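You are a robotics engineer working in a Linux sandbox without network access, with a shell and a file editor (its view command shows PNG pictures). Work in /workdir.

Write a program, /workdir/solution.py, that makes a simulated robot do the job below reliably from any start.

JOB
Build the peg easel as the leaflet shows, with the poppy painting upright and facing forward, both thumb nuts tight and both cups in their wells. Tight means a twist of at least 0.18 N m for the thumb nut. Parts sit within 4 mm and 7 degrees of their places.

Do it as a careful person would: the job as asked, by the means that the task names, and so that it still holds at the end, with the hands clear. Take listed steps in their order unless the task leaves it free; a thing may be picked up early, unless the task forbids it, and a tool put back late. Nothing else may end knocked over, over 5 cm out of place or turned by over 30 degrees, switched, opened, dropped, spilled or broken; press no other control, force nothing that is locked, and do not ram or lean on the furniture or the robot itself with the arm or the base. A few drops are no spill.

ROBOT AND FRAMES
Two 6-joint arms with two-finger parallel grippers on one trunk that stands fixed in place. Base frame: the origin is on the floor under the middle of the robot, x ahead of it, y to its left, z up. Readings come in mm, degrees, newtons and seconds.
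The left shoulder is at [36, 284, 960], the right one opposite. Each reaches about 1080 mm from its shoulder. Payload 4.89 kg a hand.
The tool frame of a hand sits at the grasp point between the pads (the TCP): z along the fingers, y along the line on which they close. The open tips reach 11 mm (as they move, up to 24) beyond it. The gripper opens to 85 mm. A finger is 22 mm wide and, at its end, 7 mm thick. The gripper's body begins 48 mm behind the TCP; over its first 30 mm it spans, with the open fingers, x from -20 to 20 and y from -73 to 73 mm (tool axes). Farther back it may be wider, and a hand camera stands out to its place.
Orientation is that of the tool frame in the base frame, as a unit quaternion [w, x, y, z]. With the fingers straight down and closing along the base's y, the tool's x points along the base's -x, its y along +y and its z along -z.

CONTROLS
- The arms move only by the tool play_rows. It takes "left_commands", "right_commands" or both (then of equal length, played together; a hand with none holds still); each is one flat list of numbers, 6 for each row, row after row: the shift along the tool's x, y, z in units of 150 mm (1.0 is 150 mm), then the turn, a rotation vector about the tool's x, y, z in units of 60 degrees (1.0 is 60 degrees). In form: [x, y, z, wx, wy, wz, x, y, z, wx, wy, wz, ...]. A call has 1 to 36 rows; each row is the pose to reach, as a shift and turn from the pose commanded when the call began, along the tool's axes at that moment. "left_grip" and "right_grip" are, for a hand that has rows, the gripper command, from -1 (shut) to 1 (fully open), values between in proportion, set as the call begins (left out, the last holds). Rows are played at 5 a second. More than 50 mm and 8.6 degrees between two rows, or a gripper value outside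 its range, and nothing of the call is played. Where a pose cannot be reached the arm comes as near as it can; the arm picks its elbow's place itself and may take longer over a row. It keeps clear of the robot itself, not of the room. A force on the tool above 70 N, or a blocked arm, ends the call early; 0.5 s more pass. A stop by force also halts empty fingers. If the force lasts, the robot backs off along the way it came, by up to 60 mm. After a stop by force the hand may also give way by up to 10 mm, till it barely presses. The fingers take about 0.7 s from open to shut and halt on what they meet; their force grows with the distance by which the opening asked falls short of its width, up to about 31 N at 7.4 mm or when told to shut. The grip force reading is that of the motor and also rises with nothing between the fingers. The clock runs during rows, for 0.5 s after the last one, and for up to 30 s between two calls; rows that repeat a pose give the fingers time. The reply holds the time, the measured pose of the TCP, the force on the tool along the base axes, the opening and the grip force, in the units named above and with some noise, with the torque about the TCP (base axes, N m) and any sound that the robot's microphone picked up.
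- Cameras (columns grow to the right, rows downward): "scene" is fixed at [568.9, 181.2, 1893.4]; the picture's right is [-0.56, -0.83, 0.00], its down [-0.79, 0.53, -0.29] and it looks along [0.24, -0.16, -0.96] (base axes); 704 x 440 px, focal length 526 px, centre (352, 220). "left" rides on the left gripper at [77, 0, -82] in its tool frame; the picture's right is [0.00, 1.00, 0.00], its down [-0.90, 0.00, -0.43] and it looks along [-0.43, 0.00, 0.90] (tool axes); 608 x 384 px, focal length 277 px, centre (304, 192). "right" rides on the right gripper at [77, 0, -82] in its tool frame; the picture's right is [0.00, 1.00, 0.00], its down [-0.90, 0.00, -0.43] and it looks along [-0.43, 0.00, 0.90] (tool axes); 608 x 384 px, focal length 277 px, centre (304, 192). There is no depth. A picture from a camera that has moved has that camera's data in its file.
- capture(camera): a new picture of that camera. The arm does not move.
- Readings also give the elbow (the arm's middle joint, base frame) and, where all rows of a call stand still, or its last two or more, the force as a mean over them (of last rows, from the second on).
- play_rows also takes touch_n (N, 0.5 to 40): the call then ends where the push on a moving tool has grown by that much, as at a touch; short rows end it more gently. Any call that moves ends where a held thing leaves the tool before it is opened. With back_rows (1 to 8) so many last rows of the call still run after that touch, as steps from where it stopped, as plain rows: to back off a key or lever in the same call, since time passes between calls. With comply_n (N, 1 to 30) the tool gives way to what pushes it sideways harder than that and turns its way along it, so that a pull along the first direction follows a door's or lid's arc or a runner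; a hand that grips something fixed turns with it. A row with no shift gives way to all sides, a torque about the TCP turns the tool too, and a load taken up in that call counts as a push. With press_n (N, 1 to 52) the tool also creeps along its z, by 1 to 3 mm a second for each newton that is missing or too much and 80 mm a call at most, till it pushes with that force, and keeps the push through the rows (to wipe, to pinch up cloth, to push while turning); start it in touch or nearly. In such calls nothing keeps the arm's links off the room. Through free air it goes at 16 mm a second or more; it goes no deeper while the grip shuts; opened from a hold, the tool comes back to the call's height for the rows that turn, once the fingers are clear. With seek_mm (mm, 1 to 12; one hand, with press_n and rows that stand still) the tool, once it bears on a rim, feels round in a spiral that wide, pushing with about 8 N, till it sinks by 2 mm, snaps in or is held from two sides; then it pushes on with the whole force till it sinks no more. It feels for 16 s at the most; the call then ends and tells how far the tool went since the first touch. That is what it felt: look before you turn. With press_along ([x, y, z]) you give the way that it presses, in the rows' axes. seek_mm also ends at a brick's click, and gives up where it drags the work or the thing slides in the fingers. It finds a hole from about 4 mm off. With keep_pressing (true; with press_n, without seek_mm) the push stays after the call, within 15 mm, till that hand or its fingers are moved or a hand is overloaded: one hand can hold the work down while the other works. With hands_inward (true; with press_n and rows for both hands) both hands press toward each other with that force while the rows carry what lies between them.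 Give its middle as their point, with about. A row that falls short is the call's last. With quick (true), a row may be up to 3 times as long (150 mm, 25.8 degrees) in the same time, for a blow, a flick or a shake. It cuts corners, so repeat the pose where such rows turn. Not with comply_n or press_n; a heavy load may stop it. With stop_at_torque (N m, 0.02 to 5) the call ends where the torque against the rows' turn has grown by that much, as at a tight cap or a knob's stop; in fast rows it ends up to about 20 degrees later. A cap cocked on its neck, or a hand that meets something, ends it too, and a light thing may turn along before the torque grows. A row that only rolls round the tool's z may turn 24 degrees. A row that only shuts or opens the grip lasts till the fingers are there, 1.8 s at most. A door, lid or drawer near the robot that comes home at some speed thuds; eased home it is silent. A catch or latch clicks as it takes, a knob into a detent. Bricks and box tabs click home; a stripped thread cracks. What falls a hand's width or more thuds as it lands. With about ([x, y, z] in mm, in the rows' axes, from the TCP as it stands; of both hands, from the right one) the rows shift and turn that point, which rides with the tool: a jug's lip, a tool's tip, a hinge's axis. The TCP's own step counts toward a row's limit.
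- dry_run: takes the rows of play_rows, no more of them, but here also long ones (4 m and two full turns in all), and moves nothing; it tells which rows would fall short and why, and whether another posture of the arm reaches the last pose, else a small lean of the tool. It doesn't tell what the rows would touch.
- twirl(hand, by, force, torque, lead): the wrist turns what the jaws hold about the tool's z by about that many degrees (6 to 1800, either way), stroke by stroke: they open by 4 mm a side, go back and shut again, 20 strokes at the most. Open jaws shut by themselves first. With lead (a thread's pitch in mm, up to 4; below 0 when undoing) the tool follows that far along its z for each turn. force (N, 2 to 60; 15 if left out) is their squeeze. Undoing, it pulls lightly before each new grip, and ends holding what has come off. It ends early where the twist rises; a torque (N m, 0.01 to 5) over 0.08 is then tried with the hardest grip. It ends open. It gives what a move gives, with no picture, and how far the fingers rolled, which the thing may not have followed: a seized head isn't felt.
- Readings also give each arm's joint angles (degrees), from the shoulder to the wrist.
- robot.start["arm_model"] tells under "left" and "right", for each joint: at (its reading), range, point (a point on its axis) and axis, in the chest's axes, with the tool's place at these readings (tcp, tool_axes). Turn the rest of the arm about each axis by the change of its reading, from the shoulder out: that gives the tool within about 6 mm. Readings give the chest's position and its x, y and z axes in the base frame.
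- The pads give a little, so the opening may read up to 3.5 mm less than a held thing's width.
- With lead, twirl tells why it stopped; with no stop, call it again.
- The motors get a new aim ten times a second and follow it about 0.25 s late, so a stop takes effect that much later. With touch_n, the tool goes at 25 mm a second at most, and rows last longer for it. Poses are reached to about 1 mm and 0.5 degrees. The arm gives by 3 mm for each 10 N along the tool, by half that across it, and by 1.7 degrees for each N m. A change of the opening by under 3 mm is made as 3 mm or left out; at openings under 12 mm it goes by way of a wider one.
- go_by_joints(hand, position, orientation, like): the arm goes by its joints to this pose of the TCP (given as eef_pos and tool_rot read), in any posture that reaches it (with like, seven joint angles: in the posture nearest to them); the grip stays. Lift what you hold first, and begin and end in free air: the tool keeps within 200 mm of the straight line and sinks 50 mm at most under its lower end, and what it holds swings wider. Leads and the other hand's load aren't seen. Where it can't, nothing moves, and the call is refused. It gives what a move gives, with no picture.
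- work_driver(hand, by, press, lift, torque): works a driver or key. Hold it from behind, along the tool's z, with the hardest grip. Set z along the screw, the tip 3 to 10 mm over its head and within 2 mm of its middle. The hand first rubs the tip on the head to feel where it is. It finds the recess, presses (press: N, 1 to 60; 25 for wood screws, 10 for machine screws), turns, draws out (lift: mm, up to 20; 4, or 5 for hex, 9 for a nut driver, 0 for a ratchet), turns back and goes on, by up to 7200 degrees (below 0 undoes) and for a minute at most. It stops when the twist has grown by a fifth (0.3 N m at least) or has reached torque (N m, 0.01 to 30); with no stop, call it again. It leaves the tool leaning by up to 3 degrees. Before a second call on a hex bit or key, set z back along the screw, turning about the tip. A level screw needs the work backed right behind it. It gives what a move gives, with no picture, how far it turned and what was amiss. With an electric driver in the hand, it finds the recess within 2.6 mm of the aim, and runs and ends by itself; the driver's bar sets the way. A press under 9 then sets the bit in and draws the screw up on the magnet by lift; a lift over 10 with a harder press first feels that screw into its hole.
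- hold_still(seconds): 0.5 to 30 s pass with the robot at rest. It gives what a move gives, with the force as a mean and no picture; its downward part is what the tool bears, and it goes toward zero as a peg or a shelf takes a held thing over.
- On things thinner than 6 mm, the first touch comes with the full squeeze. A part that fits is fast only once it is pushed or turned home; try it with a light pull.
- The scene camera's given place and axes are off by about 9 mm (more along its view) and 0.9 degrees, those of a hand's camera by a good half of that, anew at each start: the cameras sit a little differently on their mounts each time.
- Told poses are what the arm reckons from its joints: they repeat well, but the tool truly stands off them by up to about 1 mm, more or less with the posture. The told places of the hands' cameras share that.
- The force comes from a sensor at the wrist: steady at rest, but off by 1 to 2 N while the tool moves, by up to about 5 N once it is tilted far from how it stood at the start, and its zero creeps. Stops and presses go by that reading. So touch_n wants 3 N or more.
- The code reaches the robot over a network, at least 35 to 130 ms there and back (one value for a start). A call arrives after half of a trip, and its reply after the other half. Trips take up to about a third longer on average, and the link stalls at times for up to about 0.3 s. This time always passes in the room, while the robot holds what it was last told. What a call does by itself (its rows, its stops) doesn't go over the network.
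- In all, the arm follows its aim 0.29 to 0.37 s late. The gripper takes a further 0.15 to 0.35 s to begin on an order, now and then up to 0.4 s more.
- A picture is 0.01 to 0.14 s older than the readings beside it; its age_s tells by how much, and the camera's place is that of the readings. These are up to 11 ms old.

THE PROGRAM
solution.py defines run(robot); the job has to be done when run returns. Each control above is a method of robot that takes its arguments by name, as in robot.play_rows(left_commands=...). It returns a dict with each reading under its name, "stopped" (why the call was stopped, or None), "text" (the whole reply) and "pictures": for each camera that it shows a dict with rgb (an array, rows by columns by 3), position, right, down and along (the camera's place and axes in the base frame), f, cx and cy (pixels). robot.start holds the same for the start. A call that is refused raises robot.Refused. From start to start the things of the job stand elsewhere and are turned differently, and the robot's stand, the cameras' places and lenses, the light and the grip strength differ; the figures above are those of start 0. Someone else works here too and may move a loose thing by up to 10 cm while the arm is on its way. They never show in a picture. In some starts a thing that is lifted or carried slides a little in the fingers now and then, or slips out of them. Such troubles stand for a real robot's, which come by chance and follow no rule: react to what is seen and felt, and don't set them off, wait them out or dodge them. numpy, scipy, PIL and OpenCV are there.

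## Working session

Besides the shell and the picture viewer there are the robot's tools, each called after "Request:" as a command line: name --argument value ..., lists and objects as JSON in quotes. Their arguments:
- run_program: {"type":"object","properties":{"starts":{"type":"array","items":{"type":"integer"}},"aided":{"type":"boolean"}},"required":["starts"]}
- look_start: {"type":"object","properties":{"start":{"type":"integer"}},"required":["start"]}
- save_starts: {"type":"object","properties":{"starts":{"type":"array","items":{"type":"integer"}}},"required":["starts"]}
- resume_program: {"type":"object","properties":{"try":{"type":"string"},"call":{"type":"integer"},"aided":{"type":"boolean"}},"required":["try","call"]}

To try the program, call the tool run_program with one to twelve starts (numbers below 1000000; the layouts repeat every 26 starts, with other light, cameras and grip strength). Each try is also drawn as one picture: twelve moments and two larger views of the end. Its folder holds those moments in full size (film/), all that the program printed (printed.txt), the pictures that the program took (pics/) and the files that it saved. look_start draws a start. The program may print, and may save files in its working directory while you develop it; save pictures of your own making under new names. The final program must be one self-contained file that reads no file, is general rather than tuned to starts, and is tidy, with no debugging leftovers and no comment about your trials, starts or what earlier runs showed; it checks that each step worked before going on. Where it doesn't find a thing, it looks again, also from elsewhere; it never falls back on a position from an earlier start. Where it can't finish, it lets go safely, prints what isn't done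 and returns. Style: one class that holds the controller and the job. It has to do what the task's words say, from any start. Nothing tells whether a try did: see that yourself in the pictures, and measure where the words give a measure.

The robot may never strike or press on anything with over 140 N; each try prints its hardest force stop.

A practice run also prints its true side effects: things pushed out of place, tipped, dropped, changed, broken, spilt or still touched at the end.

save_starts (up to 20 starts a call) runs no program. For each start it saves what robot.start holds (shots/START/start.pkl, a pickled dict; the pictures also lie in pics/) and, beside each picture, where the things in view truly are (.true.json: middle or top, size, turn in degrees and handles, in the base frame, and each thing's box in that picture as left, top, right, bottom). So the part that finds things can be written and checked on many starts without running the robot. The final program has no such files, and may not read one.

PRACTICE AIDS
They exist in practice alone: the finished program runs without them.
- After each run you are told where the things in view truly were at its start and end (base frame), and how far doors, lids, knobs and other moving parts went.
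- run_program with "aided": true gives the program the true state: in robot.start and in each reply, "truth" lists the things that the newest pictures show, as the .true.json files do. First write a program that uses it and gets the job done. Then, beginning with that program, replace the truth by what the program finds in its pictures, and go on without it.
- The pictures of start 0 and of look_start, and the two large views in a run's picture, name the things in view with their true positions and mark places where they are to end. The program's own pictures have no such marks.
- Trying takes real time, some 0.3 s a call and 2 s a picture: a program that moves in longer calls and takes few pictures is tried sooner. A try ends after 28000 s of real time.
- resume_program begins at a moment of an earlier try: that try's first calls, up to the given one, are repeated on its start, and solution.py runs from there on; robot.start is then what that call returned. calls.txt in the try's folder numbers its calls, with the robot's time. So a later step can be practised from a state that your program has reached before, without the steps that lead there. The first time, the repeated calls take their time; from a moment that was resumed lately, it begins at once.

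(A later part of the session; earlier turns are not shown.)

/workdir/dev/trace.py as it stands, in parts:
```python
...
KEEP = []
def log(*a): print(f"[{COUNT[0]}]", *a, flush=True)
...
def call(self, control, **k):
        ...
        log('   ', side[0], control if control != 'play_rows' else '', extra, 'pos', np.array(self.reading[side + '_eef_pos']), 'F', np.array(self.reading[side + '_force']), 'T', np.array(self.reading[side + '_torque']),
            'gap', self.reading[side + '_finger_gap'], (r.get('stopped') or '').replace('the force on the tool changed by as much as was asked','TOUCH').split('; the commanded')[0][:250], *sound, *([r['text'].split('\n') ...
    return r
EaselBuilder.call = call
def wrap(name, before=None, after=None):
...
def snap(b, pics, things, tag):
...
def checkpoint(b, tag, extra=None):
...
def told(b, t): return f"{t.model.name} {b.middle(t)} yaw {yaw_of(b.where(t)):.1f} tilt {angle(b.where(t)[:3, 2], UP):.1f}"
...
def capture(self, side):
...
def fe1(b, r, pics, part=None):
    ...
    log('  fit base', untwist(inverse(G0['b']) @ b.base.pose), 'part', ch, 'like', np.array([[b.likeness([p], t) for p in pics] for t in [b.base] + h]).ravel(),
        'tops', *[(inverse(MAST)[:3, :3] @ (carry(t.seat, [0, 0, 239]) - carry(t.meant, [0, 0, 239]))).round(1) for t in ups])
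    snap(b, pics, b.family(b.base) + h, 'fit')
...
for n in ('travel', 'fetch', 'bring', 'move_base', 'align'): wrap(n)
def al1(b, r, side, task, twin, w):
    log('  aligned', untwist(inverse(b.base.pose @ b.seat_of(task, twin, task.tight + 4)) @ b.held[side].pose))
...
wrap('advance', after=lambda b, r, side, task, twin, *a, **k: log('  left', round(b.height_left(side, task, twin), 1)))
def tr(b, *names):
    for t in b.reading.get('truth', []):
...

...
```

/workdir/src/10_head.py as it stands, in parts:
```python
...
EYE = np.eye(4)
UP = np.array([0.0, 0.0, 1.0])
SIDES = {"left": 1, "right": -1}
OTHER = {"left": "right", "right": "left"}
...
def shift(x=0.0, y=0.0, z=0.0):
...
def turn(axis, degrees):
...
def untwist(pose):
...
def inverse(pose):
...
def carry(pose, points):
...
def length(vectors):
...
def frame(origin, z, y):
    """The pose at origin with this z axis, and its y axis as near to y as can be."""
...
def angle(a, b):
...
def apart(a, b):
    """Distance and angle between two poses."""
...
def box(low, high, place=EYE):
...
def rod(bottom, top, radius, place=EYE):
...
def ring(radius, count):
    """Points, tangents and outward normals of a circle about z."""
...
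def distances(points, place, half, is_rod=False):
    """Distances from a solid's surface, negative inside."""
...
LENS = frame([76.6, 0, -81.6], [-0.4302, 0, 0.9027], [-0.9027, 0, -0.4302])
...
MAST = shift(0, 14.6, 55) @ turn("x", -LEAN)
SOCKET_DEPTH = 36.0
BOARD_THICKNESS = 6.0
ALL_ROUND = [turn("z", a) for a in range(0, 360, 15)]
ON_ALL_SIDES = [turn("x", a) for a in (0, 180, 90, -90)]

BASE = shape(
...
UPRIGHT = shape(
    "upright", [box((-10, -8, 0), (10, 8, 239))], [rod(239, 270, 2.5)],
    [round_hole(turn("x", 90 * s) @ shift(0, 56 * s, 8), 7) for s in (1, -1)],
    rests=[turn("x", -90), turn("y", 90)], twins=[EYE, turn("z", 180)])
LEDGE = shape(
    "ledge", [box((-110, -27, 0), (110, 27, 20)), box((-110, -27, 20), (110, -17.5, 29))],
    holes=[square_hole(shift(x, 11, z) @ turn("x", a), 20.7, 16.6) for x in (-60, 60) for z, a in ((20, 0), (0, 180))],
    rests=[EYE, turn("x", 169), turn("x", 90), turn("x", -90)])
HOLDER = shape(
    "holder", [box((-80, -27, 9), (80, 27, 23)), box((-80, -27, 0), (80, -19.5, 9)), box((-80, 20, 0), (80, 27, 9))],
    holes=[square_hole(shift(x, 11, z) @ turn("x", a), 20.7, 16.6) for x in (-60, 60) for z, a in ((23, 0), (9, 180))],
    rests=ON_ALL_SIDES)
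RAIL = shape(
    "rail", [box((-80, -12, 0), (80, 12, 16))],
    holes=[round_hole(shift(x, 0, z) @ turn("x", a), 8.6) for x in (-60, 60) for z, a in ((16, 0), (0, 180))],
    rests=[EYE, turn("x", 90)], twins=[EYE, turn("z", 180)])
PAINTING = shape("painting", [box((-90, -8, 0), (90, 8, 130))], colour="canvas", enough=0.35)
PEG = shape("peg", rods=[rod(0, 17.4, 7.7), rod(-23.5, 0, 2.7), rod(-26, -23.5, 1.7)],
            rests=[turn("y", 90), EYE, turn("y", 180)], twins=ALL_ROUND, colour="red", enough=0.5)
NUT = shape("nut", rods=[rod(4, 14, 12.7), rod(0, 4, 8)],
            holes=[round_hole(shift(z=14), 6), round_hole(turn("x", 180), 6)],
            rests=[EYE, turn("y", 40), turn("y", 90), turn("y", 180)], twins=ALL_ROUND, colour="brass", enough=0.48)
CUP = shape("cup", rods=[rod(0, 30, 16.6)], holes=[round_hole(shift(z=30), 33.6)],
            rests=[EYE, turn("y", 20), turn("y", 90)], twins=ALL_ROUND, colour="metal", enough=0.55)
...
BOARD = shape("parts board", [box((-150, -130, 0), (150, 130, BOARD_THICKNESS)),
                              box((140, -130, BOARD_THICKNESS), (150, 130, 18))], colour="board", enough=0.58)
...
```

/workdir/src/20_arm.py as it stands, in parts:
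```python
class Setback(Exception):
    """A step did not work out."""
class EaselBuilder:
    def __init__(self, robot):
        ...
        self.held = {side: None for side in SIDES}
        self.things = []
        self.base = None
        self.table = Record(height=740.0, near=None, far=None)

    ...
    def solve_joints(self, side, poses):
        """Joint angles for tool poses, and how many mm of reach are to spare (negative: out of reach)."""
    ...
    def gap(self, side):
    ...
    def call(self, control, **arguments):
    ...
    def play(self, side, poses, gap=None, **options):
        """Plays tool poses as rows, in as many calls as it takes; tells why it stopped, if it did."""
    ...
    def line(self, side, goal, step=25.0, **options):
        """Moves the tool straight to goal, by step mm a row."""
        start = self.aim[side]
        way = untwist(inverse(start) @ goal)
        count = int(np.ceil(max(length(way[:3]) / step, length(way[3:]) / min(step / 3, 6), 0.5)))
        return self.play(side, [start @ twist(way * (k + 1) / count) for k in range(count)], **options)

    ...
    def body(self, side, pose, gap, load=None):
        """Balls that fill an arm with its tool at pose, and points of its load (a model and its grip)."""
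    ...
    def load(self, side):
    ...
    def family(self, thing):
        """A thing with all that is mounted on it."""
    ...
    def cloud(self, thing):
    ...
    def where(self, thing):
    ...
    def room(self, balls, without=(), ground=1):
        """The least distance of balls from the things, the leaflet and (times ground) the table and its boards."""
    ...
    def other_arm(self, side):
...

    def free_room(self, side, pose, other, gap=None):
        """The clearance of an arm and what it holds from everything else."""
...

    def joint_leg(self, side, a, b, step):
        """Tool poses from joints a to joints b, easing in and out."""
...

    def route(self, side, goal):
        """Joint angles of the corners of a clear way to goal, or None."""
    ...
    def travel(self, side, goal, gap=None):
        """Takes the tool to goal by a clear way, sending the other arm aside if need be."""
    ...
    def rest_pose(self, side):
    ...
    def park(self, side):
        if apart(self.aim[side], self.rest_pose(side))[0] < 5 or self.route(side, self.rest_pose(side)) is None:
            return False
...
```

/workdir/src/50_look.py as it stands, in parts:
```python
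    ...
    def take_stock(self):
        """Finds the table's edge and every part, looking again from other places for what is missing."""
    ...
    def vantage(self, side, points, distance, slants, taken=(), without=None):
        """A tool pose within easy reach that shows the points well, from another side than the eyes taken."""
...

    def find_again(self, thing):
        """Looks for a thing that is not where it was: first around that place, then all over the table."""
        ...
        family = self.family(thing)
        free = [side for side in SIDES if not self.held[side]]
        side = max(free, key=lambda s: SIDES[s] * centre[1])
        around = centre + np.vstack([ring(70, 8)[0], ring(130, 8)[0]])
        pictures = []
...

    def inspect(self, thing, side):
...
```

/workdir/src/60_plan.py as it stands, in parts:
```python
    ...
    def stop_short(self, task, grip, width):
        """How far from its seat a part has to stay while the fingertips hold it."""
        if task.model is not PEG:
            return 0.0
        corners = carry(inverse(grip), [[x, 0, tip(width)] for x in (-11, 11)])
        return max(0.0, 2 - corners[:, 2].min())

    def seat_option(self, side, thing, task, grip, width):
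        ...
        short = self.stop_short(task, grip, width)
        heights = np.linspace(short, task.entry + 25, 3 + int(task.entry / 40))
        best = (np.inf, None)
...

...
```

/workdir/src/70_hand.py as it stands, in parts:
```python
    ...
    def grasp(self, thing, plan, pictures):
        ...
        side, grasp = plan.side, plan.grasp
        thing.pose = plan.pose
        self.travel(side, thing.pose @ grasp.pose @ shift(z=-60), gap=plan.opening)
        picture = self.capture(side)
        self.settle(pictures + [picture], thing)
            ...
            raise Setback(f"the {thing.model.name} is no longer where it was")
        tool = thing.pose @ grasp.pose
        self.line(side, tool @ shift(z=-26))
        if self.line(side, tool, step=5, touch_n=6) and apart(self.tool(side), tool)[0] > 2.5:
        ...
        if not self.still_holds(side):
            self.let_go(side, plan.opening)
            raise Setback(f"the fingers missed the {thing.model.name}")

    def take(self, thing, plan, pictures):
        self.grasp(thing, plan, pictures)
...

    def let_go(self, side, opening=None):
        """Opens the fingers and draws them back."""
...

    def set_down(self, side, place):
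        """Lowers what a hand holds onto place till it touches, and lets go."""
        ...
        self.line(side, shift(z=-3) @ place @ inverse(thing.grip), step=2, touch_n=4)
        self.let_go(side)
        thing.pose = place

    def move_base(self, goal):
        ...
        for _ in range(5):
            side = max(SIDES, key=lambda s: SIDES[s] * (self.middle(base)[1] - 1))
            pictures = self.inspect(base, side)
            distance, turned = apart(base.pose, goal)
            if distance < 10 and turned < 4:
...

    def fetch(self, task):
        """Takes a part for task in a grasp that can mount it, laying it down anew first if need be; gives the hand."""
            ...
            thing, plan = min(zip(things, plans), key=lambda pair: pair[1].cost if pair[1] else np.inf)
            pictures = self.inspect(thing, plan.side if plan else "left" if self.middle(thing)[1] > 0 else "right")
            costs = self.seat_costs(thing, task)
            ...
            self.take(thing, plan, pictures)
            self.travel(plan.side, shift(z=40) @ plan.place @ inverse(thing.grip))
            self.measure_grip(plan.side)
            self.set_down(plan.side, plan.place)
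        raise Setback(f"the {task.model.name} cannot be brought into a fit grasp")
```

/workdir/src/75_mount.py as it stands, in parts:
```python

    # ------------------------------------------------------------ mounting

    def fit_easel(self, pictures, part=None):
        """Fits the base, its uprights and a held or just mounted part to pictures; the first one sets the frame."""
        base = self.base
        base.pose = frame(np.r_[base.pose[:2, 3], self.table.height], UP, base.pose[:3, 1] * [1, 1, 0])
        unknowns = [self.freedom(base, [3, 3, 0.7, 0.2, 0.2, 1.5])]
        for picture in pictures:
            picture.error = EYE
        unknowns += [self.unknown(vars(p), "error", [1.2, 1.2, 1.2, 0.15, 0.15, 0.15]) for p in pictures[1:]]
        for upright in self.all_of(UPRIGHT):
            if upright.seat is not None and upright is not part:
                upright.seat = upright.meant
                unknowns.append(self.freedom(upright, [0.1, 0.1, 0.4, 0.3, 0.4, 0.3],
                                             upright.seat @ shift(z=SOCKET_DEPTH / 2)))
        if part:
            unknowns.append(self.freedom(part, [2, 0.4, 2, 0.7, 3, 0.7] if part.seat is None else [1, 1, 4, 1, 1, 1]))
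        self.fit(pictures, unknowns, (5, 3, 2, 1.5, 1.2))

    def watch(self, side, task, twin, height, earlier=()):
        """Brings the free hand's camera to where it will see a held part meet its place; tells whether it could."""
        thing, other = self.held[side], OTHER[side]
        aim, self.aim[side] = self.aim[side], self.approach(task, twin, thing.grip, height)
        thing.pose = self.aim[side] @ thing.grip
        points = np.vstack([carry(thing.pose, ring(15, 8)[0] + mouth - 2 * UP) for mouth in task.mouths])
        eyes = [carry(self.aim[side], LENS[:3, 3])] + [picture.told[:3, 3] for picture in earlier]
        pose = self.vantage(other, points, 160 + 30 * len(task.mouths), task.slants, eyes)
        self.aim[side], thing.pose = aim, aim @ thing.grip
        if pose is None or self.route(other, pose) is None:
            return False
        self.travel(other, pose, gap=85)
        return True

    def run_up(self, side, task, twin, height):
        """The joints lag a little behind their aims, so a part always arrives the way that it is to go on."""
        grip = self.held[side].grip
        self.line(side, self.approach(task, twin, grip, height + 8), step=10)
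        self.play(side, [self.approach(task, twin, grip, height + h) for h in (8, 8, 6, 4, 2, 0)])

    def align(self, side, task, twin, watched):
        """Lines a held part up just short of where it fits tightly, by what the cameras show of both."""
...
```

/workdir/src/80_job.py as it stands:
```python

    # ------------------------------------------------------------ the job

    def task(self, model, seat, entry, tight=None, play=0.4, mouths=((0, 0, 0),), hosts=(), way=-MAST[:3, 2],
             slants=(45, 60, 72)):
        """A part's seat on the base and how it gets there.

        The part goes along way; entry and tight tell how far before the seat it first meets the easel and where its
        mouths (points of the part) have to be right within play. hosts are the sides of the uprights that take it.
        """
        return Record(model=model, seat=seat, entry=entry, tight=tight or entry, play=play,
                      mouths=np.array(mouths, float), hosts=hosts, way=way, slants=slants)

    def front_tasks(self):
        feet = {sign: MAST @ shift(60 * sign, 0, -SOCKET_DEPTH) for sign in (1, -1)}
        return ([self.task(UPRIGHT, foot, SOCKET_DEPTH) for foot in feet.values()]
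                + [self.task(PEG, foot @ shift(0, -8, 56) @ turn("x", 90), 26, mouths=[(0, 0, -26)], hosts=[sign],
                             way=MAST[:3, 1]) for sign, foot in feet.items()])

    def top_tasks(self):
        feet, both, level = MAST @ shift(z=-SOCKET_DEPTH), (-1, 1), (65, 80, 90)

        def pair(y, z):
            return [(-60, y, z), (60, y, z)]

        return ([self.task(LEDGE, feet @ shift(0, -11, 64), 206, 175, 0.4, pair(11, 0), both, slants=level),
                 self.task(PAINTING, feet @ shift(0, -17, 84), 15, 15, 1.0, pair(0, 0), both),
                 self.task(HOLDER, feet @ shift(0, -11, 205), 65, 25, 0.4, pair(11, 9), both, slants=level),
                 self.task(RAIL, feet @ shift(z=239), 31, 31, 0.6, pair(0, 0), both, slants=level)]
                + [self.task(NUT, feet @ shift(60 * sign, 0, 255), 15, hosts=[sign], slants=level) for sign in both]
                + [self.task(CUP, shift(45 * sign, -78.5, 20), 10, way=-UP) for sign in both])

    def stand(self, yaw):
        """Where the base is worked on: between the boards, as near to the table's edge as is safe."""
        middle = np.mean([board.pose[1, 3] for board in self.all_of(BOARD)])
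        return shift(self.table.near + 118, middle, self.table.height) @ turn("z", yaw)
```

```bash
cd /workdir && python3 - <<'EOF'
s=open('src/10_head.py').read()
s=s.replace('[box((-10, -8, 0), (10, 8, 239))], [rod(239, 270, 2.5)]','[box((-10, -8, 0), (10, 8, 240))], [rod(240, 270, 2.5)]')
s=s.replace("BOARD_THICKNESS = 6.0\n","BOARD_THICKNESS = 6.0\nTHREAD_LENGTH, THREAD_PITCH = 7.0, 1.0\nNUT_TORQUE = 0.27\n")
open('src/10_head.py','w').write(s)

s=open('src/20_arm.py').read()
s=s.replace('''        self.things = []
''','''        self.things, self.lost = [], []
''')
s=s.replace('''        """Moves the tool straight to goal, by step mm a row."""
        start = self.aim[side]
''','''        """Moves the tool straight to goal, by step mm a row."""
        self.make_way(side, [goal])
        start = self.aim[side]
''')
old=s[s.index("    def free_room("):s.index("    def joint_leg(")]
new='''    def between(self, balls, other):
        some = balls[(balls[:, 3] > 10) | (np.arange(len(balls)) % 4 == 0)]
        return (length(some[:, None, :3] - other[:, :3]) - some[:, None, 3] - other[:, 3]).min()

    def free_room(self, side, pose, other, gap=None):
        """The clearance of an arm and what it holds from everything else."""
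        balls = self.body(side, pose, self.gap(side) if gap is None else gap, self.load(side))
        return min(self.between(balls, other) - 15, self.room(balls, self.family(self.held[side]) if self.held[side] else ()))

    def make_way(self, side, poses):
        """Sends the other arm aside if the tool would come too near to it at one of these poses."""
        other = self.other_arm(side)
        if min(self.between(self.body(side, pose, self.gap(side), self.load(side)), other) for pose in poses) < 10:
            self.park(OTHER[side])

'''
s=s.replace(old,new)
s=s.replace('''        if apart(self.aim[side], self.rest_pose(side))[0] < 5 or self.route''','''        if apart(self.aim[side], self.rest_pose(side))[0] < 12 or self.route''')
open('src/20_arm.py','w').write(s)

s=open('src/60_plan.py').read()
s=s.replace('''        """How far from its seat a part has to stay while the fingertips hold it."""
        if task.model is not PEG:
            return 0.0
''','''        """How far from its seat a part comes to a stop: a nut at its thread, a peg where the fingertips would touch."""
        if task.model is not PEG:
            return THREAD_LENGTH * (task.model is NUT)
''')
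s=s.replace("heights = np.linspace(short, task.entry + 25,","heights = np.linspace(short * (task.model is PEG), task.entry + 25,")
open('src/60_plan.py','w').write(s)

s=open('src/70_hand.py').read()
s=s.replace('''    def fetch(self, task):''','''    def lay_down(self, side, place):
        thing = self.held[side]
        self.travel(side, shift(z=40) @ place @ inverse(thing.grip))
        self.measure_grip(side)
        self.set_down(side, place)

    def put_away(self, side):
        """Lays what a hand holds at a free place."""
        thing = self.held[side]
        for place in self.free_places(thing)[:150]:
            for twin in thing.model.twins:
                tool = place @ twin @ inverse(thing.grip)
                path = [tool, tool @ shift(z=-50), shift(z=40) @ tool]
                if self.strain(side, path, thing.width + 12, [thing]) < np.inf:
                    return self.lay_down(side, place @ twin)
        raise Setback(f"there is no place to lay the {thing.model.name}")

    def fetch(self, task):''')
s=s.replace('''            self.travel(plan.side, shift(z=40) @ plan.place @ inverse(thing.grip))
            self.measure_grip(plan.side)
            self.set_down(plan.side, plan.place)
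''','''            self.lay_down(plan.side, plan.place)
''')
open('src/70_hand.py','w').write(s)

open('src/75_mount.py','w').write('''
    # ------------------------------------------------------------ mounting

    def fit_easel(self, pictures, part=None):
        """Fits the base, its uprights and a held or just mounted part to pictures; the first one sets the frame."""
        base = self.base
        base.pose = frame(np.r_[base.pose[:2, 3], self.table.height], UP, base.pose[:3, 1] * [1, 1, 0])
        unknowns = [self.freedom(base, [3, 3, 0.7, 0.2, 0.2, 1.5])]
        for picture in pictures:
            picture.error = EYE
        unknowns += [self.unknown(vars(p), "error", [1.2, 1.2, 1.2, 0.15, 0.15, 0.15]) for p in pictures[1:]]
        for upright in self.all_of(UPRIGHT):
            if upright.seat is not None and upright is not part:
                upright.seat = upright.meant
                unknowns.append(self.freedom(upright, [0.1, 0.1, 0.4, 0.3, 0.4, 0.3],
                                             upright.seat @ shift(z=SOCKET_DEPTH / 2)))
        if part:
            unknowns.append(self.freedom(part, [2, 0.4, 2, 0.7, 3, 0.7] if part.seat is None else [1, 1, 3, 1, 1, 1]))
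        self.fit(pictures, unknowns, (5, 3, 2, 1.5, 1.2))

    def observe(self, side, earlier=(), afresh=True):
        """Looks with both hands at the easel and at the part in the hand of side."""
        self.check_hold(side)
        thing = self.held[side]
        pictures = [self.capture(side), self.capture(OTHER[side])]
        if self.in_sight(pictures[1], self.cloud(thing), thing).mean() < 0.05:
            pictures.pop()
        pictures += earlier
        if afresh:
            self.fit_easel(pictures)
            if self.agreement(pictures, self.base)[0] < 0.55:
                self.fit(pictures, [self.freedom(self.base, [8, 8, 0.1, 0.1, 0.1, 4])], (4, 3, 2), slack=14)
            self.fit_grip(side, pictures)
        self.fit_easel(pictures, thing)
        share, points = self.agreement(pictures, self.base)
        if points > 40 and share < 0.55:
            raise Setback("the easel is not where it was")
        return pictures

    def watch(self, side, task, height, earlier=()):
        """Brings the free hand's camera to where it will see a held part meet its place; tells whether it could."""
        thing, other = self.held[side], OTHER[side]
        aim, self.aim[side] = self.aim[side], self.approach(task, task.twin, thing.grip, height)
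        thing.pose = self.aim[side] @ thing.grip
        points = np.vstack([carry(thing.pose, ring(15, 8)[0] + mouth - 2 * UP) for mouth in task.mouths])
        eyes = [carry(self.aim[side], LENS[:3, 3])] + [picture.told[:3, 3] for picture in earlier]
        pose = self.vantage(other, points, 160 + 30 * len(task.mouths), task.slants, eyes)
        self.aim[side], thing.pose = aim, aim @ thing.grip
        if pose is None or self.route(other, pose) is None:
            return False
        self.travel(other, pose, gap=85)
        return True

    def way(self, task):
        return self.base.pose[:3, :3] @ task.way

    def offsets(self, task, pose):
        """How far a part at pose is from its seat along its way, and how its mouths stand off that way."""
        off = carry(pose, task.mouths) - carry(self.base.pose @ self.seat_of(task, task.twin), task.mouths)
        heights = -off @ self.way(task)
        return heights.mean(), off + np.outer(heights, self.way(task))

    def height_left(self, side, task):
        return self.offsets(task, self.aim[side] @ self.held[side].grip)[0]

    def run_up(self, side, task, height):
        """The joints lag a little behind their aims, so a part always arrives the way that it is to go on."""
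        poses = [self.approach(task, task.twin, self.held[side].grip, height + h) for h in (8, 8, 6, 4, 2, 0)]
        self.line(side, poses[0], step=10)
        self.play(side, poses)

    def align(self, side, task):
        """Lines a held part up just short of where it fits tightly, by what the cameras show of both."""
        thing, pictures, earlier = self.held[side], [], []
        for attempt in range(6):
            height = (task.tight if attempt else task.entry) + 4
            self.run_up(side, task, height)
            if attempt == 1 and self.watch(side, task, height, pictures[1:]):
                earlier = pictures[1:]
            pictures = self.observe(side, earlier, afresh=attempt < 2)
            misses = self.offsets(task, thing.pose)[1]
            miss = max(length(misses.mean(0)), 0.5 * length(misses).max())
            turned = apart(self.base.pose @ self.seat_of(task, task.twin), thing.pose)[1]
            if attempt and miss < task.play + 0.1 * attempt and turned < 0.7 + 0.1 * attempt:
                break

    def advance(self, side, task, height, force, step=3):
        """Moves a held part on along its way till it is height mm short of its seat or meets this force."""
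        thing = self.held[side]
        aside = self.offsets(task, self.aim[side] @ thing.grip)[1].mean(0)
        self.line(side, shift(*aside) @ self.approach(task, task.twin, thing.grip, height), step=step, touch_n=force)
        self.check_hold(side)
        self.aim[side] = self.tool(side)

    def press(self, side, task, force, **options):
        along = self.aim[side][:3, :3].T @ self.way(task)
        self.play(side, [self.aim[side]] * 4, press_n=force, press_along=along.tolist(), **options)

    def withdraw(self, side, task):
        """Draws a held part off the easel, the way it came."""
        height, misses = self.offsets(task, self.aim[side] @ self.held[side].grip)
        if height < task.entry + 12 and length(misses).max() < 30:
            self.line(side, shift(*self.way(task) * (height - task.entry - 14)) @ self.aim[side], step=6)

    def enter(self, side, task):
        """Gets a lined-up part past its mouth, feeling round if it catches there; tells whether it is in."""
        inside = task.tight - 3.5
        self.advance(side, task, inside - 3, 5, step=1.5)
        self.observe(side)
        if self.height_left(side, task) > inside and task.model is not PEG:
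            self.press(side, task, 8, seek_mm=4)
            self.observe(side)
        return self.height_left(side, task) < inside

    def slide_home(self, side, task):
        """Moves a part that is past its mouth on to its seat."""
        thing = self.held[side]
        short = self.stop_short(task, thing.grip, thing.width)
        for attempt in range(4):
            if task.model is PEG:
                self.advance(side, task, short or -1, 4)
                self.observe(side)
            else:
                self.advance(side, task, short - 3, 6 + 3 * attempt)
            if self.height_left(side, task) < short + 2:
                return
            if task.model is not PEG:
                self.press(side, task, 8 + 3 * attempt, comply_n=2)
                self.observe(side)
                if self.height_left(side, task) < short + 2:
                    return

    def tighten(self, side, task):
        """Runs a nut down its stud till the twist rises to the torque wanted, twice in a row."""
        self.make_way(side, [self.aim[side] @ turn("z", roll) for roll in range(0, 360, 30)])
        self.release(side, task, 0.0)
        stops, rolled = 0, 0.0
        while stops < 2 and rolled < 360 * (THREAD_LENGTH + 2) / THREAD_PITCH:
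            reply = self.call("twirl", hand=side, by=360 if stops else 1080, force=15, torque=NUT_TORQUE, lead=THREAD_PITCH)
            self.aim[side] = self.tool(side)
            turned = reply["fingers rolled"]
            stops = stops + 1 if "twist" in (reply["stopped"] or "") and (turned < 45 or not stops) else 0
            rolled += max(turned, 100)
        task.fast = stops == 2

    def release(self, side, task, height):
        """Books the part in a hand as mounted, height mm short of its seat."""
        thing, self.held[side] = self.held[side], None
        thing.meant, thing.seat = task.seat @ task.twin, self.seat_of(task, task.twin, height)
        task.part = thing

    def bring(self, task):
        """Fetches a part, unless a hand holds it already, and carries it to its place; gives the hand."""
        side = next((s for s in SIDES if self.held[s]), None) or self.fetch(task)
        thing = self.held[side]
        cost, twin = self.seat_option(side, thing, task, thing.grip, thing.width)
        if cost == np.inf:
            raise Setback(f"the {thing.model.name} sits badly in the fingers")
        task.twin = twin
        self.watch(side, task, task.entry + 4)
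        self.travel(side, self.approach(task, twin, thing.grip, task.entry + 25))
        self.measure_grip(side)
        return side

    def take_hold_again(self, task, pictures):
        """Grasps a part that sits on the easel but is not home; gives the hand."""
        thing, plans = task.part, []
        for side, grasp in product(SIDES, thing.model.grasps):
            grip = inverse(grasp.pose)
            cost, twin = self.seat_option(side, thing, task, grip, grasp.width)
            if cost < np.inf:
                plans.append(Record(cost=cost + grasp.cost + self.stop_short(task, grip, grasp.width), side=side, twin=twin,
                                    grasp=grasp, opening=grasp.width + 10, pose=self.where(thing) @ inverse(task.twin) @ twin))
        if not plans:
            raise Setback(f"no grasp can reach the {thing.model.name} on the easel")
        plan = min(plans, key=lambda option: option.cost)
        thing.seat, task.twin = thing.seat @ inverse(task.twin) @ plan.twin, plan.twin
        thing.meant = task.seat @ plan.twin
        self.grasp(thing, plan, pictures)
        task.part = None
        self.watch(plan.side, task, self.height_left(plan.side, task))
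        self.observe(plan.side)
        return plan.side

    def examine(self, task):
        """Looks at a part that was left on the easel and fits how it sits; gives the pictures, or None if it is gone."""
        thing, pictures = task.part, []
        pose = self.where(thing)
        points = carry(pose, thing.model.cloud[::2])
        points = points[self.room_for_eyes(points, thing)]
        for side in sorted(SIDES, key=lambda s: -SIDES[s] * (pose[1, 3] - self.base.pose[1, 3] + 1)):
            pictures += self.look_at(side, points, 180 + 0.7 * thing.model.radius, 2, (35, 55, 70), thing)
            if not pictures:
                continue
            start, tries = thing.seat, []
            self.fit_easel(pictures, thing)
            for height in [None, 0, 4, 8, 13, task.tight, task.entry]:
                if height is not None:
                    thing.seat = self.seat_of(task, task.twin, height)
                    self.fit(pictures, [self.freedom(thing, [2, 2, 3, 2, 2, 2])], (4, 3, 2, 1.5), slack=5)
                tries.append((self.likeness(pictures, thing), len(tries), thing.seat))
            likeness, _, thing.seat = max(tries)
            if likeness > 0.85 * thing.model.enough and self.agreement(pictures, self.base)[0] > 0.55:
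                return pictures
            thing.seat = start
        return None

    def room_for_eyes(self, points, thing):
        """Which points of a mounted part lie outside the other parts."""
        return np.min([distances(points, self.where(t) @ place, half, is_rod) for t in self.family(self.base)
                       if t is not thing for place, half, is_rod in t.model.solids], axis=0) > 0.5

    def is_home(self, task):
        thing = task.part
        height, misses = self.offsets(task, self.where(thing))
        leaning = angle(thing.seat[:3, 2], thing.meant[:3, 2])
        return abs(height) < 2.4 and length(misses).max() < 2.6 and leaning < 6 and (task.fast or task.model is not NUT)

    def install(self, task):
        """Mounts one part and makes sure that it sits."""
        for _ in range(5):
            if task.part:
                pictures = self.examine(task)
                if pictures is None:
                    thing, task.part = task.part, None
                    thing.pose, thing.seat = self.where(thing), None
                    self.lost.append(thing)
                    raise Setback(f"the {task.model.name} is not on the easel")
                if self.is_home(task):
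                    return
                side = self.take_hold_again(task, pictures)
            else:
                side = self.bring(task)
            thing = self.held[side]
            for attempt in range(4):
                height, misses = self.offsets(task, thing.pose)
                if height < task.tight - 3.5 and length(misses).max() < 2.6:
                    break
                if attempt == 3:
                    raise Setback(f"the {thing.model.name} does not go in")
                self.withdraw(side, task)
                self.align(side, task)
                if self.enter(side, task):
                    break
            self.slide_home(side, task)
            if task.model is NUT:
                self.tighten(side, task)
            else:
                self.release(side, task, max(self.height_left(side, task), 0))
            self.draw_back(side, thing.width + 10)
        raise Setback(f"the {task.model.name} does not go home")
''')

s=open('src/70_hand.py').read()
old=s[s.index("    def let_go("):s.index("    def set_down(")]
new='''    def draw_back(self, side, opening):
        """Opens the fingers and draws them back."""
        self.held[side] = None
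        if self.gap(side) < opening - 3:
            self.play(side, [self.aim[side]] * 5, min(opening, 85))
        for back in (50, 30):
            if self.solve_joints(side, self.aim[side] @ shift(z=-back))[1] > 0:
                self.line(side, self.aim[side] @ shift(z=-back), step=12)
                break

'''
s=s.replace(old,new).replace("self.let_go(side, plan.opening)","self.draw_back(side, plan.opening)").replace("        self.let_go(side)\n","        self.draw_back(side, thing.width + 12)\n")
s=s.replace('''        thing.pose = plan.pose
        self.travel(side, thing.pose @ grasp.pose @ shift(z=-60), gap=plan.opening)
''','''        thing.pose = plan.pose
        self.travel(side, plan.pose @ grasp.pose @ shift(z=-60), gap=plan.opening)
''').replace("        tool = thing.pose @ grasp.pose\n","        tool = self.where(thing) @ grasp.pose\n")
s=s.replace('''            raise Setback(f"the fingers missed the {thing.model.name}")
''','''            raise Setback(f"the fingers missed the {thing.model.name}")
        thing.pose, thing.seat = self.aim[side] @ thing.grip, None
''')
open('src/70_hand.py','w').write(s)

open('src/80_job.py','w').write('''
    # ------------------------------------------------------------ the job

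    def task(self, model, seat, entry, tight=None, play=0.4, mouths=((0, 0, 0),), hosts=(), way=-MAST[:3, 2],
             slants=(45, 60, 72)):
        """A part's seat on the base and how it gets there.

        The part goes along way; entry and tight tell how far before the seat it first meets the easel and where its
        mouths (points of the part) have to be right within play. hosts are the sides of the uprights that take it.
        """
        return Record(model=model, seat=seat, entry=entry, tight=tight or entry, play=play, hosts=hosts, way=way,
                      mouths=np.array(mouths, float), slants=slants, twin=EYE, part=None, fast=False, done=False)

    def front_tasks(self):
        feet = {sign: MAST @ shift(60 * sign, 0, -SOCKET_DEPTH) for sign in (1, -1)}
        return ([self.task(UPRIGHT, foot, SOCKET_DEPTH) for foot in feet.values()]
                + [self.task(PEG, foot @ shift(0, -8, 56) @ turn("x", 90), 26, mouths=[(0, 0, -26)], hosts=[sign],
                             way=MAST[:3, 1]) for sign, foot in feet.items()])

    def top_tasks(self):
        feet, both, level = MAST @ shift(z=-SOCKET_DEPTH), (-1, 1), (65, 80, 90)

        def pair(y, z):
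            return [(-60, y, z), (60, y, z)]

        return ([self.task(LEDGE, feet @ shift(0, -11, 63.5), 206.5, 176.5, 0.5, pair(11, 0), both, slants=level),
                 self.task(PAINTING, feet @ shift(0, -17, 83.5), 15, 10, 0.7, pair(0, 0)),
                 self.task(HOLDER, feet @ shift(0, -11, 204.5), 65.5, 26.5, 0.6, pair(11, 9), both, slants=level),
                 self.task(RAIL, feet @ shift(z=240), 30, 30, 0.6, pair(0, 0), both, slants=level)]
                + [self.task(NUT, feet @ shift(60 * sign, 0, 256), 14, hosts=[sign], slants=level) for sign in both]
                + [self.task(CUP, shift(45 * sign, -78.5, 20), 10, way=-UP) for sign in both])

    def stand(self, yaw):
        """Where the base is worked on: between the boards, as near to the table's edge as is safe."""
        middle = np.mean([board.pose[1, 3] for board in self.all_of(BOARD)])
        return shift(self.table.near + 118, middle, self.table.height) @ turn("z", yaw)

    def recover(self, task, keep):
        """After a setback: frees the hands, unless keep lets one hold on to its part, and looks where things are."""
        for side in SIDES:
            thing, self.aim[side] = self.held[side], self.tool(side)
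            if not thing:
                continue
            if thing is self.base:
                self.set_down(side, frame(np.r_[thing.pose[:2, 3], self.table.height], UP, thing.pose[:3, 1] * [1, 1, 0]))
            elif self.still_holds(side):
                self.withdraw(side, task)
                if not keep:
                    self.put_away(side)
            else:
                height, misses = self.offsets(task, thing.pose)
                if height < task.entry + 30 and length(misses).max() < 8:
                    self.release(side, task, 0.0)
                else:
                    thing.pose = shift(*thing.pose[:2, 3], self.table.height) @ thing.model.rests[0]
                    self.lost.append(thing)
                self.draw_back(side, thing.width + 12)
        self.inspect(self.base, self.free_hand(self.base))
        while self.lost:
            self.find_again(self.lost[-1])
            self.lost.pop()

    def persist(self, step, task=None):
        """Does a step, and does it again after each setback."""
        for attempt in range(7):
            try:
                if attempt:
                    self.recover(task, keep=attempt % 2)
                return step()
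            except Setback as setback:
                print(f"Setback: {setback}.")
        raise Setback("too many setbacks")

    def build(self):
        self.take_stock()
        for yaw, tasks in self.stages:
            self.persist(lambda: self.move_base(self.stand(yaw)))
            for task in tasks:
                self.persist(lambda: self.install(task), task)
                task.done = True

    def run(self):
        self.stages = [(-90, self.front_tasks()), (90, self.top_tasks())]
        try:
            self.build()
        except Setback as setback:
            print(f"Giving up: {setback}.")
        for side in SIDES:
            self.park(side)
        undone = [task.model.name for _, tasks in self.stages for task in tasks if not task.done]
        print("Not done: " + ", ".join(undone) if undone else "The easel is built.")


def run(robot):
    EaselBuilder(robot).run()
''')
s=open('src/50_look.py').read()
s=s.replace('''        free = [side for side in SIDES if not self.held[side]]
        side = max(free, key=lambda s: SIDES[s] * centre[1])
''','''        side = self.free_hand(thing)
''').replace('''    def find_again(self''','''    def free_hand(self, thing):
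        """The empty hand that is nearest to a thing."""
        return max((side for side in SIDES if not self.held[side]), key=lambda s: SIDES[s] * (self.middle(thing)[1] - 1))

    def find_again(self''')
open('src/50_look.py','w').write(s)
s=open('src/70_hand.py').read()
s=s.replace('''            side = max(SIDES, key=lambda s: SIDES[s] * (self.middle(base)[1] - 1))
            pictures = self.inspect(base, side)
''','''            pictures = self.inspect(base, self.free_hand(base))
''').replace('''plan.side if plan else "left" if self.middle(thing)[1] > 0 else "right")''','''plan.side if plan else self.free_hand(thing))''')
open('src/70_hand.py','w').write(s)

s=open('dev/trace.py').read()
s=s[:s.index("def al1(")]+s[s.index("def tr(b"):]
s+='''
def al1(b, r, side, task):
    log('  aligned', untwist(inverse(b.base.pose @ b.seat_of(task, task.twin, task.tight + 4)) @ b.held[side].pose))
wrap('align', after=al1)
wrap('advance', after=lambda b, r, side, task, *a, **k: log('  left', round(b.height_left(side, task), 1)))
wrap('enter', after=lambda b, r, side, task: log('  entered', r, round(b.height_left(side, task), 1)))
def ex1(b, r, task):
    if r:
        h, m = b.offsets(task, b.where(task.part))
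        log('EXAMINED', task.model.name, 'like', round(b.likeness(r, task.part), 2), 'height', round(h, 1), 'miss', length(m).round(1), 'lean', round(angle(task.part.seat[:3, 2], task.part.meant[:3, 2]), 1), 'HOME' if b.is_home(task) else 'not home'); snap(b, r, b.family(b.base), 'examine')
    else: log('EXAMINED', task.model.name, 'GONE'); snap(b, KEEP[-3:], b.family(b.base), 'examine')
    tr(b, task.model.name)
wrap('examine', after=ex1)
wrap('install', before=lambda b, task: (log('=== install', task.model.name), checkpoint(b, 'install')))
wrap('move_base', before=lambda b, goal: (log('=== move base'), checkpoint(b, 'move')))
wrap('recover', before=lambda b, task, keep: checkpoint(b, 'recover'))
for n in ('observe', 'put_away', 'lay_down', 'take_hold_again', 'tighten', 'check_hold'): wrap(n)
'''
s=s.replace("carry(t.seat, [0, 0, 239]) - carry(t.meant, [0, 0, 239])","carry(t.seat, [0, 0, 240]) - carry(t.meant, [0, 0, 240])")
s=s.replace("*([r['text'].split('\\n')[0][:400]] if 'seek_mm' in k or control == 'twirl' else [])","{a: v for a, v in r.items() if not a.startswith(('left_', 'right_', 'chest', 'pictures', 'truth', 'text', 'stopped', 'left j', 'right j')) and a != 't'} or ''")
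open('dev/trace.py','w').write(s)
EOF
dev/build.sh dev/trace.py
```

```text
1893 solution.py
```

Request:
run_program --starts '[0]' --aided true

```text
start 0: the program ran to its end; ended at 744 s after 394 calls; force stops 0; side effects: ez ledge is still touched; picture: runs/016_start0/film.png
truly, at the start (base frame, mm): easel base middle [813.0, -14.0, 770.0], turned 0.0 degrees; easel upright middle [863.0, 205.0, 754.0], turned -90.0 degrees; easel peg middle [776.0, 379.0, 762.0], turned 1.0 degrees; dipper cup middle [703.0, 284.0, 759.0], turned 102.0 degrees; easel upright middle [863.0, 149.0, 754.0], turned -90.0 degrees; easel peg middle [819.0, 416.0, 748.0], turned 96.0 degrees; dipper cup middle [699.0, -348.0, 759.0], turned 149.0 degrees; canvas ledge middle [861.0, -203.0, 760.0], turned -1.0 degrees; poppy field painting middle [857.0, -387.0, 811.0], turned 179.0 degrees; top canvas holder middle [904.0, -294.0, 757.0], turned -1.0 degrees; head rail middle [900.0, 265.0, 754.0], turned 0.0 degrees; thumb nut middle [947.0, 404.0, 747.0], turned 102.0 degrees; thumb nut middle [882.0, 384.0, 747.0], turned 45.0 degrees; upright parts board middle [860.0, 245.0, 758.0], turned -90.0 degrees; ledge parts board middle [859.0, -292.0, 753.0], turned -91.0 degrees
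truly, at the end (base frame, mm): easel base middle [779.0, -23.0, 770.0], turned 90.0 degrees; easel upright middle [744.0, 38.0, 892.0], turned 90.0 degrees; easel peg middle [766.0, 37.0, 816.0], turned 119.0 degrees; dipper cup middle [703.0, 284.0, 759.0], turned 102.0 degrees; easel upright middle [743.0, -83.0, 892.0], turned 90.0 degrees; easel peg middle [765.0, -82.0, 816.0], turned -118.0 degrees; dipper cup middle [699.0, -348.0, 759.0], turned 149.0 degrees; canvas ledge middle [589.0, -471.0, 995.0], turned 0.0 degrees; poppy field painting middle [857.0, -386.0, 811.0], turned 179.0 degrees; top canvas holder middle [904.0, -294.0, 757.0], turned -1.0 degrees; head rail middle [900.0, 265.0, 754.0], turned 0.0 degrees; thumb nut middle [947.0, 404.0, 747.0], turned 102.0 degrees; thumb nut middle [882.0, 384.0, 747.0], turned 45.0 degrees
 -79.0, 816.0] -59.0 81 on mast [59.4 -7.1 56.3]
[310]     TRUE easel peg [799.0, 41.0, 815.0] 51.0 81 on mast [-60.6  -4.6  55.6]
[310] === move base
[314] inspect right base [785.29 -18.34 768.87] yaw -88.3 tilt 0.3 like 0.9 2
[316] grasp right base cost 6.2 open 62 tip [  5.  -78.5  15.5] z [ 0.5   0.   -0.87] x [-0.87  0.   -0.5 ] 
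[324]     r  {'touch_n': 6} pos [706.5 -15.5 774.2] F [-0.7  1.5 -0.4] T [-0.22 -0.11  0.  ] gap 62.4  
[325]     r  {'right_grip': -1.0} pos [706.7 -15.4 774.3] F [-1.   1.  -0.3] T [-0.16 -0.37 -0.08] gap 47.9  
[330]     r  {'touch_n': 4} pos [858.3 -29.6 774.8] F [-0.2 -1.3 -4.8] T [-0.02 -0.27  0.1 ] gap 47.9 stopped in row 5 (right hand): TOUCH 
[339] inspect right base [779.48 -21.66 768.74] yaw 89.8 tilt 0.1 like 0.9 2
[339] === install ledge
[345] inspect right ledge [ 861.56 -201.32  760.58] yaw -1.2 tilt 1.0 like 0.81 2
[345] grasp right ledge cost 8.0 open 61 tip [-92.01   0.     6.26] z [ 0.34  0.   -0.94] x [-0.94  0.   -0.34] DETOUR
[351]     r  {'touch_n': 6} pos [ 762.6 -200.   771.2] F [-0.3 -0.5  0.8] T [ 0.08 -0.01  0.  ] gap 61.1  
[352]     r  {'right_grip': -1.0} pos [ 762.5 -200.   771.4] F [-0.9 -0.6  1.3] T [ 0.    0.21 -0.03] gap 54.1  
[354]   grip like 0.87 change [-1.03 -0.    0.62  0.91 -0.16 -0.16]
[354] SETBACK in travel : no clear way for the right hand
Setback: no clear way for the right hand.
[363] inspect left base [779.86 -23.09 769.5 ] yaw 89.7 tilt 0.1 like 0.94 2
[363] === install ledge
[363] SETBACK in bring : the ledge sits badly in the fingers
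Setback: the ledge sits badly in the fingers.
[365] SETBACK in travel : no clear way for the right hand
Setback: no clear way for the right hand.
[376] inspect left base [779.8  -23.02 769.62] yaw 89.7 tilt 0.1 like 0.95 2
[376] === install ledge
[376] SETBACK in bring : the ledge sits badly in the fingers
Setback: the ledge sits badly in the fingers.
[378]   SHORT left [ 500.  470. 1040.] (np.float64(4.047221268969619), np.float64(0.42876035241802607))
[379] SETBACK in travel : no clear way for the right hand
Setback: no clear way for the right hand.
[390] inspect left base [779.8  -23.11 769.23] yaw 89.7 tilt 0.1 like 0.94 2
[390] === install ledge
[390] SETBACK in bring : the ledge sits badly in the fingers
Setback: the ledge sits badly in the fingers.
[392] SETBACK in travel : no clear way for the right hand
Setback: no clear way for the right hand.
Giving up: too many setbacks.
Not done: ledge, painting, holder, rail, nut, nut, cup, cup
```

```bash
cd /workdir; grep -v "fit base\|  grip\|touch_n': 6\|_grip'" runs/016_start0/printed.txt | cut -c1-220 | head -150
```

```text
[55] stock namespace(height=740.0, near=np.float64(662.1127175880465), far=np.float64(1030.1127175880465)) [array([ 2.7 ,  2.9 ,  4.48,  0.62, -0.23,  0.24]), array([ 6.59, -0.38, -2.82,  0.35,  0.  ,  0.01])]
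[55] === move base
[60] inspect right base [813.26 -13.49 769.61] yaw 0.1 tilt 0.2 like 0.92 2
[60] grasp right base cost 2.8 open 62 tip [  0.  -78.5  10. ] z [ 0.  0. -1.] x [-1.  0. -0.] 
[71]     r  {'touch_n': 4} pos [701.6 -23.8 771.3] F [-1.1  0.  -0.9] T [-0.14  0.27  0.02] gap 47.9 stopped in row 5 (right hand): TOUCH 
[78] inspect right base [780.14 -22.39 769.23] yaw -89.9 tilt 0.1 like 0.92 2
[78] === install upright
[83] inspect left upright [863.33 204.52 754.15] yaw -89.9 tilt 90.0 like 0.89 2
[83] grasp left upright cost 2.1 open 34 tip [ 0.    2.1  62.91] z [ 0.    0.95 -0.31] x [ 0.   -0.31 -0.95] 
[120]   aligned [ 0.23  0.45 -0.08 -0.11  0.16  0.02]
[121]     l  {'touch_n': 5} pos [788.1 -83.8 863. ] F [ 1.8  1.5 -0.6] T [ 0.08  0.14 -0.11] gap 20.1  
[121]   left 30.5
[123]   entered True 31.3
[124]   left 1.3
[130] EXAMINED upright like 0.62 height -1.2 miss [0.4] lean 0.2 HOME
[130]     TRUE easel upright [815.0, -84.0, 892.0] -90.0 12 on mast [ 59.6  -0.7 134.4]
[130]     TRUE easel upright [863.0, 149.0, 754.0] -90.0 90 on mast [-173.2   73.5    8.1]
[130] === install upright
[136] inspect left upright [863.32 148.78 753.98] yaw -89.8 tilt 90.0 like 0.87 2
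[136] grasp left upright cost 2.3 open 34 tip [ 0.    3.97 99.06] z [ 0.    0.99 -0.14] x [ 0.   -0.14 -0.99] 
[157]   aligned [ 0.21  0.15 -0.27  0.24 -0.08 -0.63]
[158]     l  {'touch_n': 5} pos [797.7  35.2 899.5] F [ 2.6  1.  -0.5] T [ 0.03 -0.01 -0.15] gap 20.1 stopped in row 6 (left hand): TOUCH 
[158]   left 36.0
[161]     l  {'press_n': 8, 'press_along': [0.99, 0.01, 0.15], 'seek_mm': 4} pos [796.4  39.4 892.5] F [1.8 1.2 0.4] T [ 0.09 -0.01 -0.11] gap 20.1 stopped in row 4 (left hand): it sank and bears again, or is held from t
[163]   entered True 31.4
[164]   left 30.9
[165]     l  {'press_n': 8, 'press_along': [0.99, 0.0, 0.13], 'comply_n': 2} pos [795.2  39.6 891.8] F [1.5 1.1 7.4] T [ 0.13 -0.07 -0.02] gap 20.1  
[168]     l  {'touch_n': 9} pos [795.1  39.6 891.1] F [ 0.6  0.4 -1.7] T [ 0.04 -0.16 -0.19] gap 20.1 stopped in row 4 (left hand): TOUCH 
[168]   left 30.8
[169]     l  {'press_n': 11, 'press_along': [0.99, -0.0, 0.11], 'comply_n': 2} pos [795.1  39.9 890.8] F [3.  0.5 9.5] T [ 0.07 -0.36 -0.07] gap 20.1  
[172]     l  {'touch_n': 12} pos [795.3  39.9 888.2] F [ 1.2  0.2 -2.5] T [-0.05 -0.15 -0.26] gap 20.1 stopped in row 4 (left hand): TOUCH 
[172]   left 27.6
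[173]     l  {'press_n': 14, 'press_along': [0.99, -0.0, 0.11], 'comply_n': 2} pos [794.2  40.1 887.1] F [ 5.1 -0.3 12.8] T [-0.01 -0.37 -0.16] gap 20.1  
[176]     l  {'touch_n': 15} pos [786.1  37.9 861. ] F [ 2.2  2.2 19.5] T [ 0.02 -0.1  -0.45] gap 20.8  
[176]   left 0.4
[178]   SHORT left [738.56  32.25 875.43] (np.float64(9.245384975593124), np.float64(1.0747381282400925))
[179]   SHORT left [ 652.53   31.62 1005.14] (np.float64(9.193051712816708), np.float64(1.4368866172750638))
[184] EXAMINED upright like 0.78 height -0.1 miss [0.3] lean 0.4 HOME
[184]     TRUE easel upright [815.0, -79.0, 892.0] -88.0 12 on mast [ 59.8  -0.3 135.1]
[184]     TRUE easel upright [812.0, 41.0, 892.0] -88.0 12 on mast [-60.3   0.4 135.4]
[184] === install peg
[191] inspect left peg [776.4  378.54 762.17] yaw 23.9 tilt 0.8 like 0.82 3
[191] grasp left peg cost 2.6 open 30 tip [0.  0.  3.5] z [ 0.  0. -1.] x [1. 0. 0.] 
[218]   aligned [ 0.32 -0.23  0.42 -0.18  0.62  0.04]
[219]     l  {'touch_n': 5} pos [745.2 -81.4 827.2] F [ 1.5  0.5 -1.7] T [ 0.05  0.03 -0.13] gap 15.8  
[219]   left 19.7
[221]   entered True 19.3
[222]     l  {'touch_n': 4} pos [765.4 -80.9 825. ] F [ 1.1  0.9 -1.5] T [ 0.04 -0.02 -0.14] gap 15.8  
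[222]   left -0.5
[230] EXAMINED peg like 0.63 height 1.8 miss [1.1] lean 2.2 HOME
[230]     TRUE easel peg [797.0, -80.0, 816.0] -58.0 81 on mast [60.4 -6.6 55.9]
[230]     TRUE easel peg [819.0, 416.0, 748.0] 96.0 90 on mast [-434.    51.2   -2.4]
[230] === install peg
[239] inspect left peg [819.85 415.08 748.36] yaw 95.1 tilt 89.7 like 0.81 3
[239] grasp left peg cost 6.5 open 30 tip [-4.09  0.    3.5 ] z [-0.98  0.   -0.17] x [ 0.17  0.   -0.98] 
[265]   aligned [-0.07 -0.14 -0.59  0.24 -0.24  0.24]
[266]     l  {'touch_n': 5} pos [764.7  53.9 837.3] F [ 0.  -1.  -0.8] T [ 0.07 -0.01  0.04] gap 15.5  
[266]   left 20.5
[268]   entered True 19.3
[269]     l  {'touch_n': 4} pos [775.1  54.6 835.3] F [ 0.2 -0.8 -0.8] T [0.05 0.   0.03] gap 15.5  
[269]   left 10.0
[280] EXAMINED peg like 0.78 height 9.2 miss [0.8] lean 0.9 not home
[280]     TRUE easel peg [797.0, -80.0, 816.0] -58.0 81 on mast [59.7 -6.2 56. ]
[280]     TRUE easel peg [785.0, 39.0, 817.0] 47.0 81 on mast [-59.7 -13.   55.3]
[280] grasp left peg cost 2.3 open 26 tip [0.  0.  3.5] z [ 0.  0. -1.] x [-1.  0. -0.] 
[282]   SHORT right [ 500. -470. 1040.] (np.float64(3.911521443121571), np.float64(0.28069028706444404))
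[296]     l  {'touch_n': 4} pos [762.   38.4 822.7] F [2.8 0.5 0.3] T [ 0.08 -0.09 -0.03] gap 15.5 stopped in row 4 (left hand): TOUCH 
[296]   left 1.6
[299]     l  {'touch_n': 4} pos [767.9  40.8 822.5] F [0.7 0.1 1.5] T [ 0.06 -0.05 -0.07] gap 15.5  
[299]   left 0.3
[310] EXAMINED peg like 0.84 height 0.6 miss [0.8] lean 2.9 HOME
[310]     TRUE easel peg [800.0, -79.0, 816.0] -59.0 81 on mast [59.4 -7.1 56.3]
[310]     TRUE easel peg [799.0, 41.0, 815.0] 51.0 81 on mast [-60.6  -4.6  55.6]
[310] === move base
[314] inspect right base [785.29 -18.34 768.87] yaw -88.3 tilt 0.3 like 0.9 2
[316] grasp right base cost 6.2 open 62 tip [  5.  -78.5  15.5] z [ 0.5   0.   -0.87] x [-0.87  0.   -0.5 ] 
[330]     r  {'touch_n': 4} pos [858.3 -29.6 774.8] F [-0.2 -1.3 -4.8] T [-0.02 -0.27  0.1 ] gap 47.9 stopped in row 5 (right hand): TOUCH 
[339] inspect right base [779.48 -21.66 768.74] yaw 89.8 tilt 0.1 like 0.9 2
[339] === install ledge
[345] inspect right ledge [ 861.56 -201.32  760.58] yaw -1.2 tilt 1.0 like 0.81 2
[345] grasp right ledge cost 8.0 open 61 tip [-92.01   0.     6.26] z [ 0.34  0.   -0.94] x [-0.94  0.   -0.34] DETOUR
[354] SETBACK in travel : no clear way for the right hand
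Setback: no clear way for the right hand.
[363] inspect left base [779.86 -23.09 769.5 ] yaw 89.7 tilt 0.1 like 0.94 2
[363] === install ledge
[363] SETBACK in bring : the ledge sits badly in the fingers
Setback: the ledge sits badly in the fingers.
[365] SETBACK in travel : no clear way for the right hand
Setback: no clear way for the right hand.
[376] inspect left base [779.8  -23.02 769.62] yaw 89.7 tilt 0.1 like 0.95 2
[376] === install ledge
[376] SETBACK in bring : the ledge sits badly in the fingers
Setback: the ledge sits badly in the fingers.
[378]   SHORT left [ 500.  470. 1040.] (np.float64(4.047221268969619), np.float64(0.42876035241802607))
[379] SETBACK in travel : no clear way for the right hand
Setback: no clear way for the right hand.
[390] inspect left base [779.8  -23.11 769.23] yaw 89.7 tilt 0.1 like 0.94 2
[390] === install ledge
[390] SETBACK in bring : the ledge sits badly in the fingers
Setback: the ledge sits badly in the fingers.
[392] SETBACK in travel : no clear way for the right hand
Setback: no clear way for the right hand.
Giving up: too many setbacks.
Not done: ledge, painting, holder, rail, nut, nut, cup, cup
```

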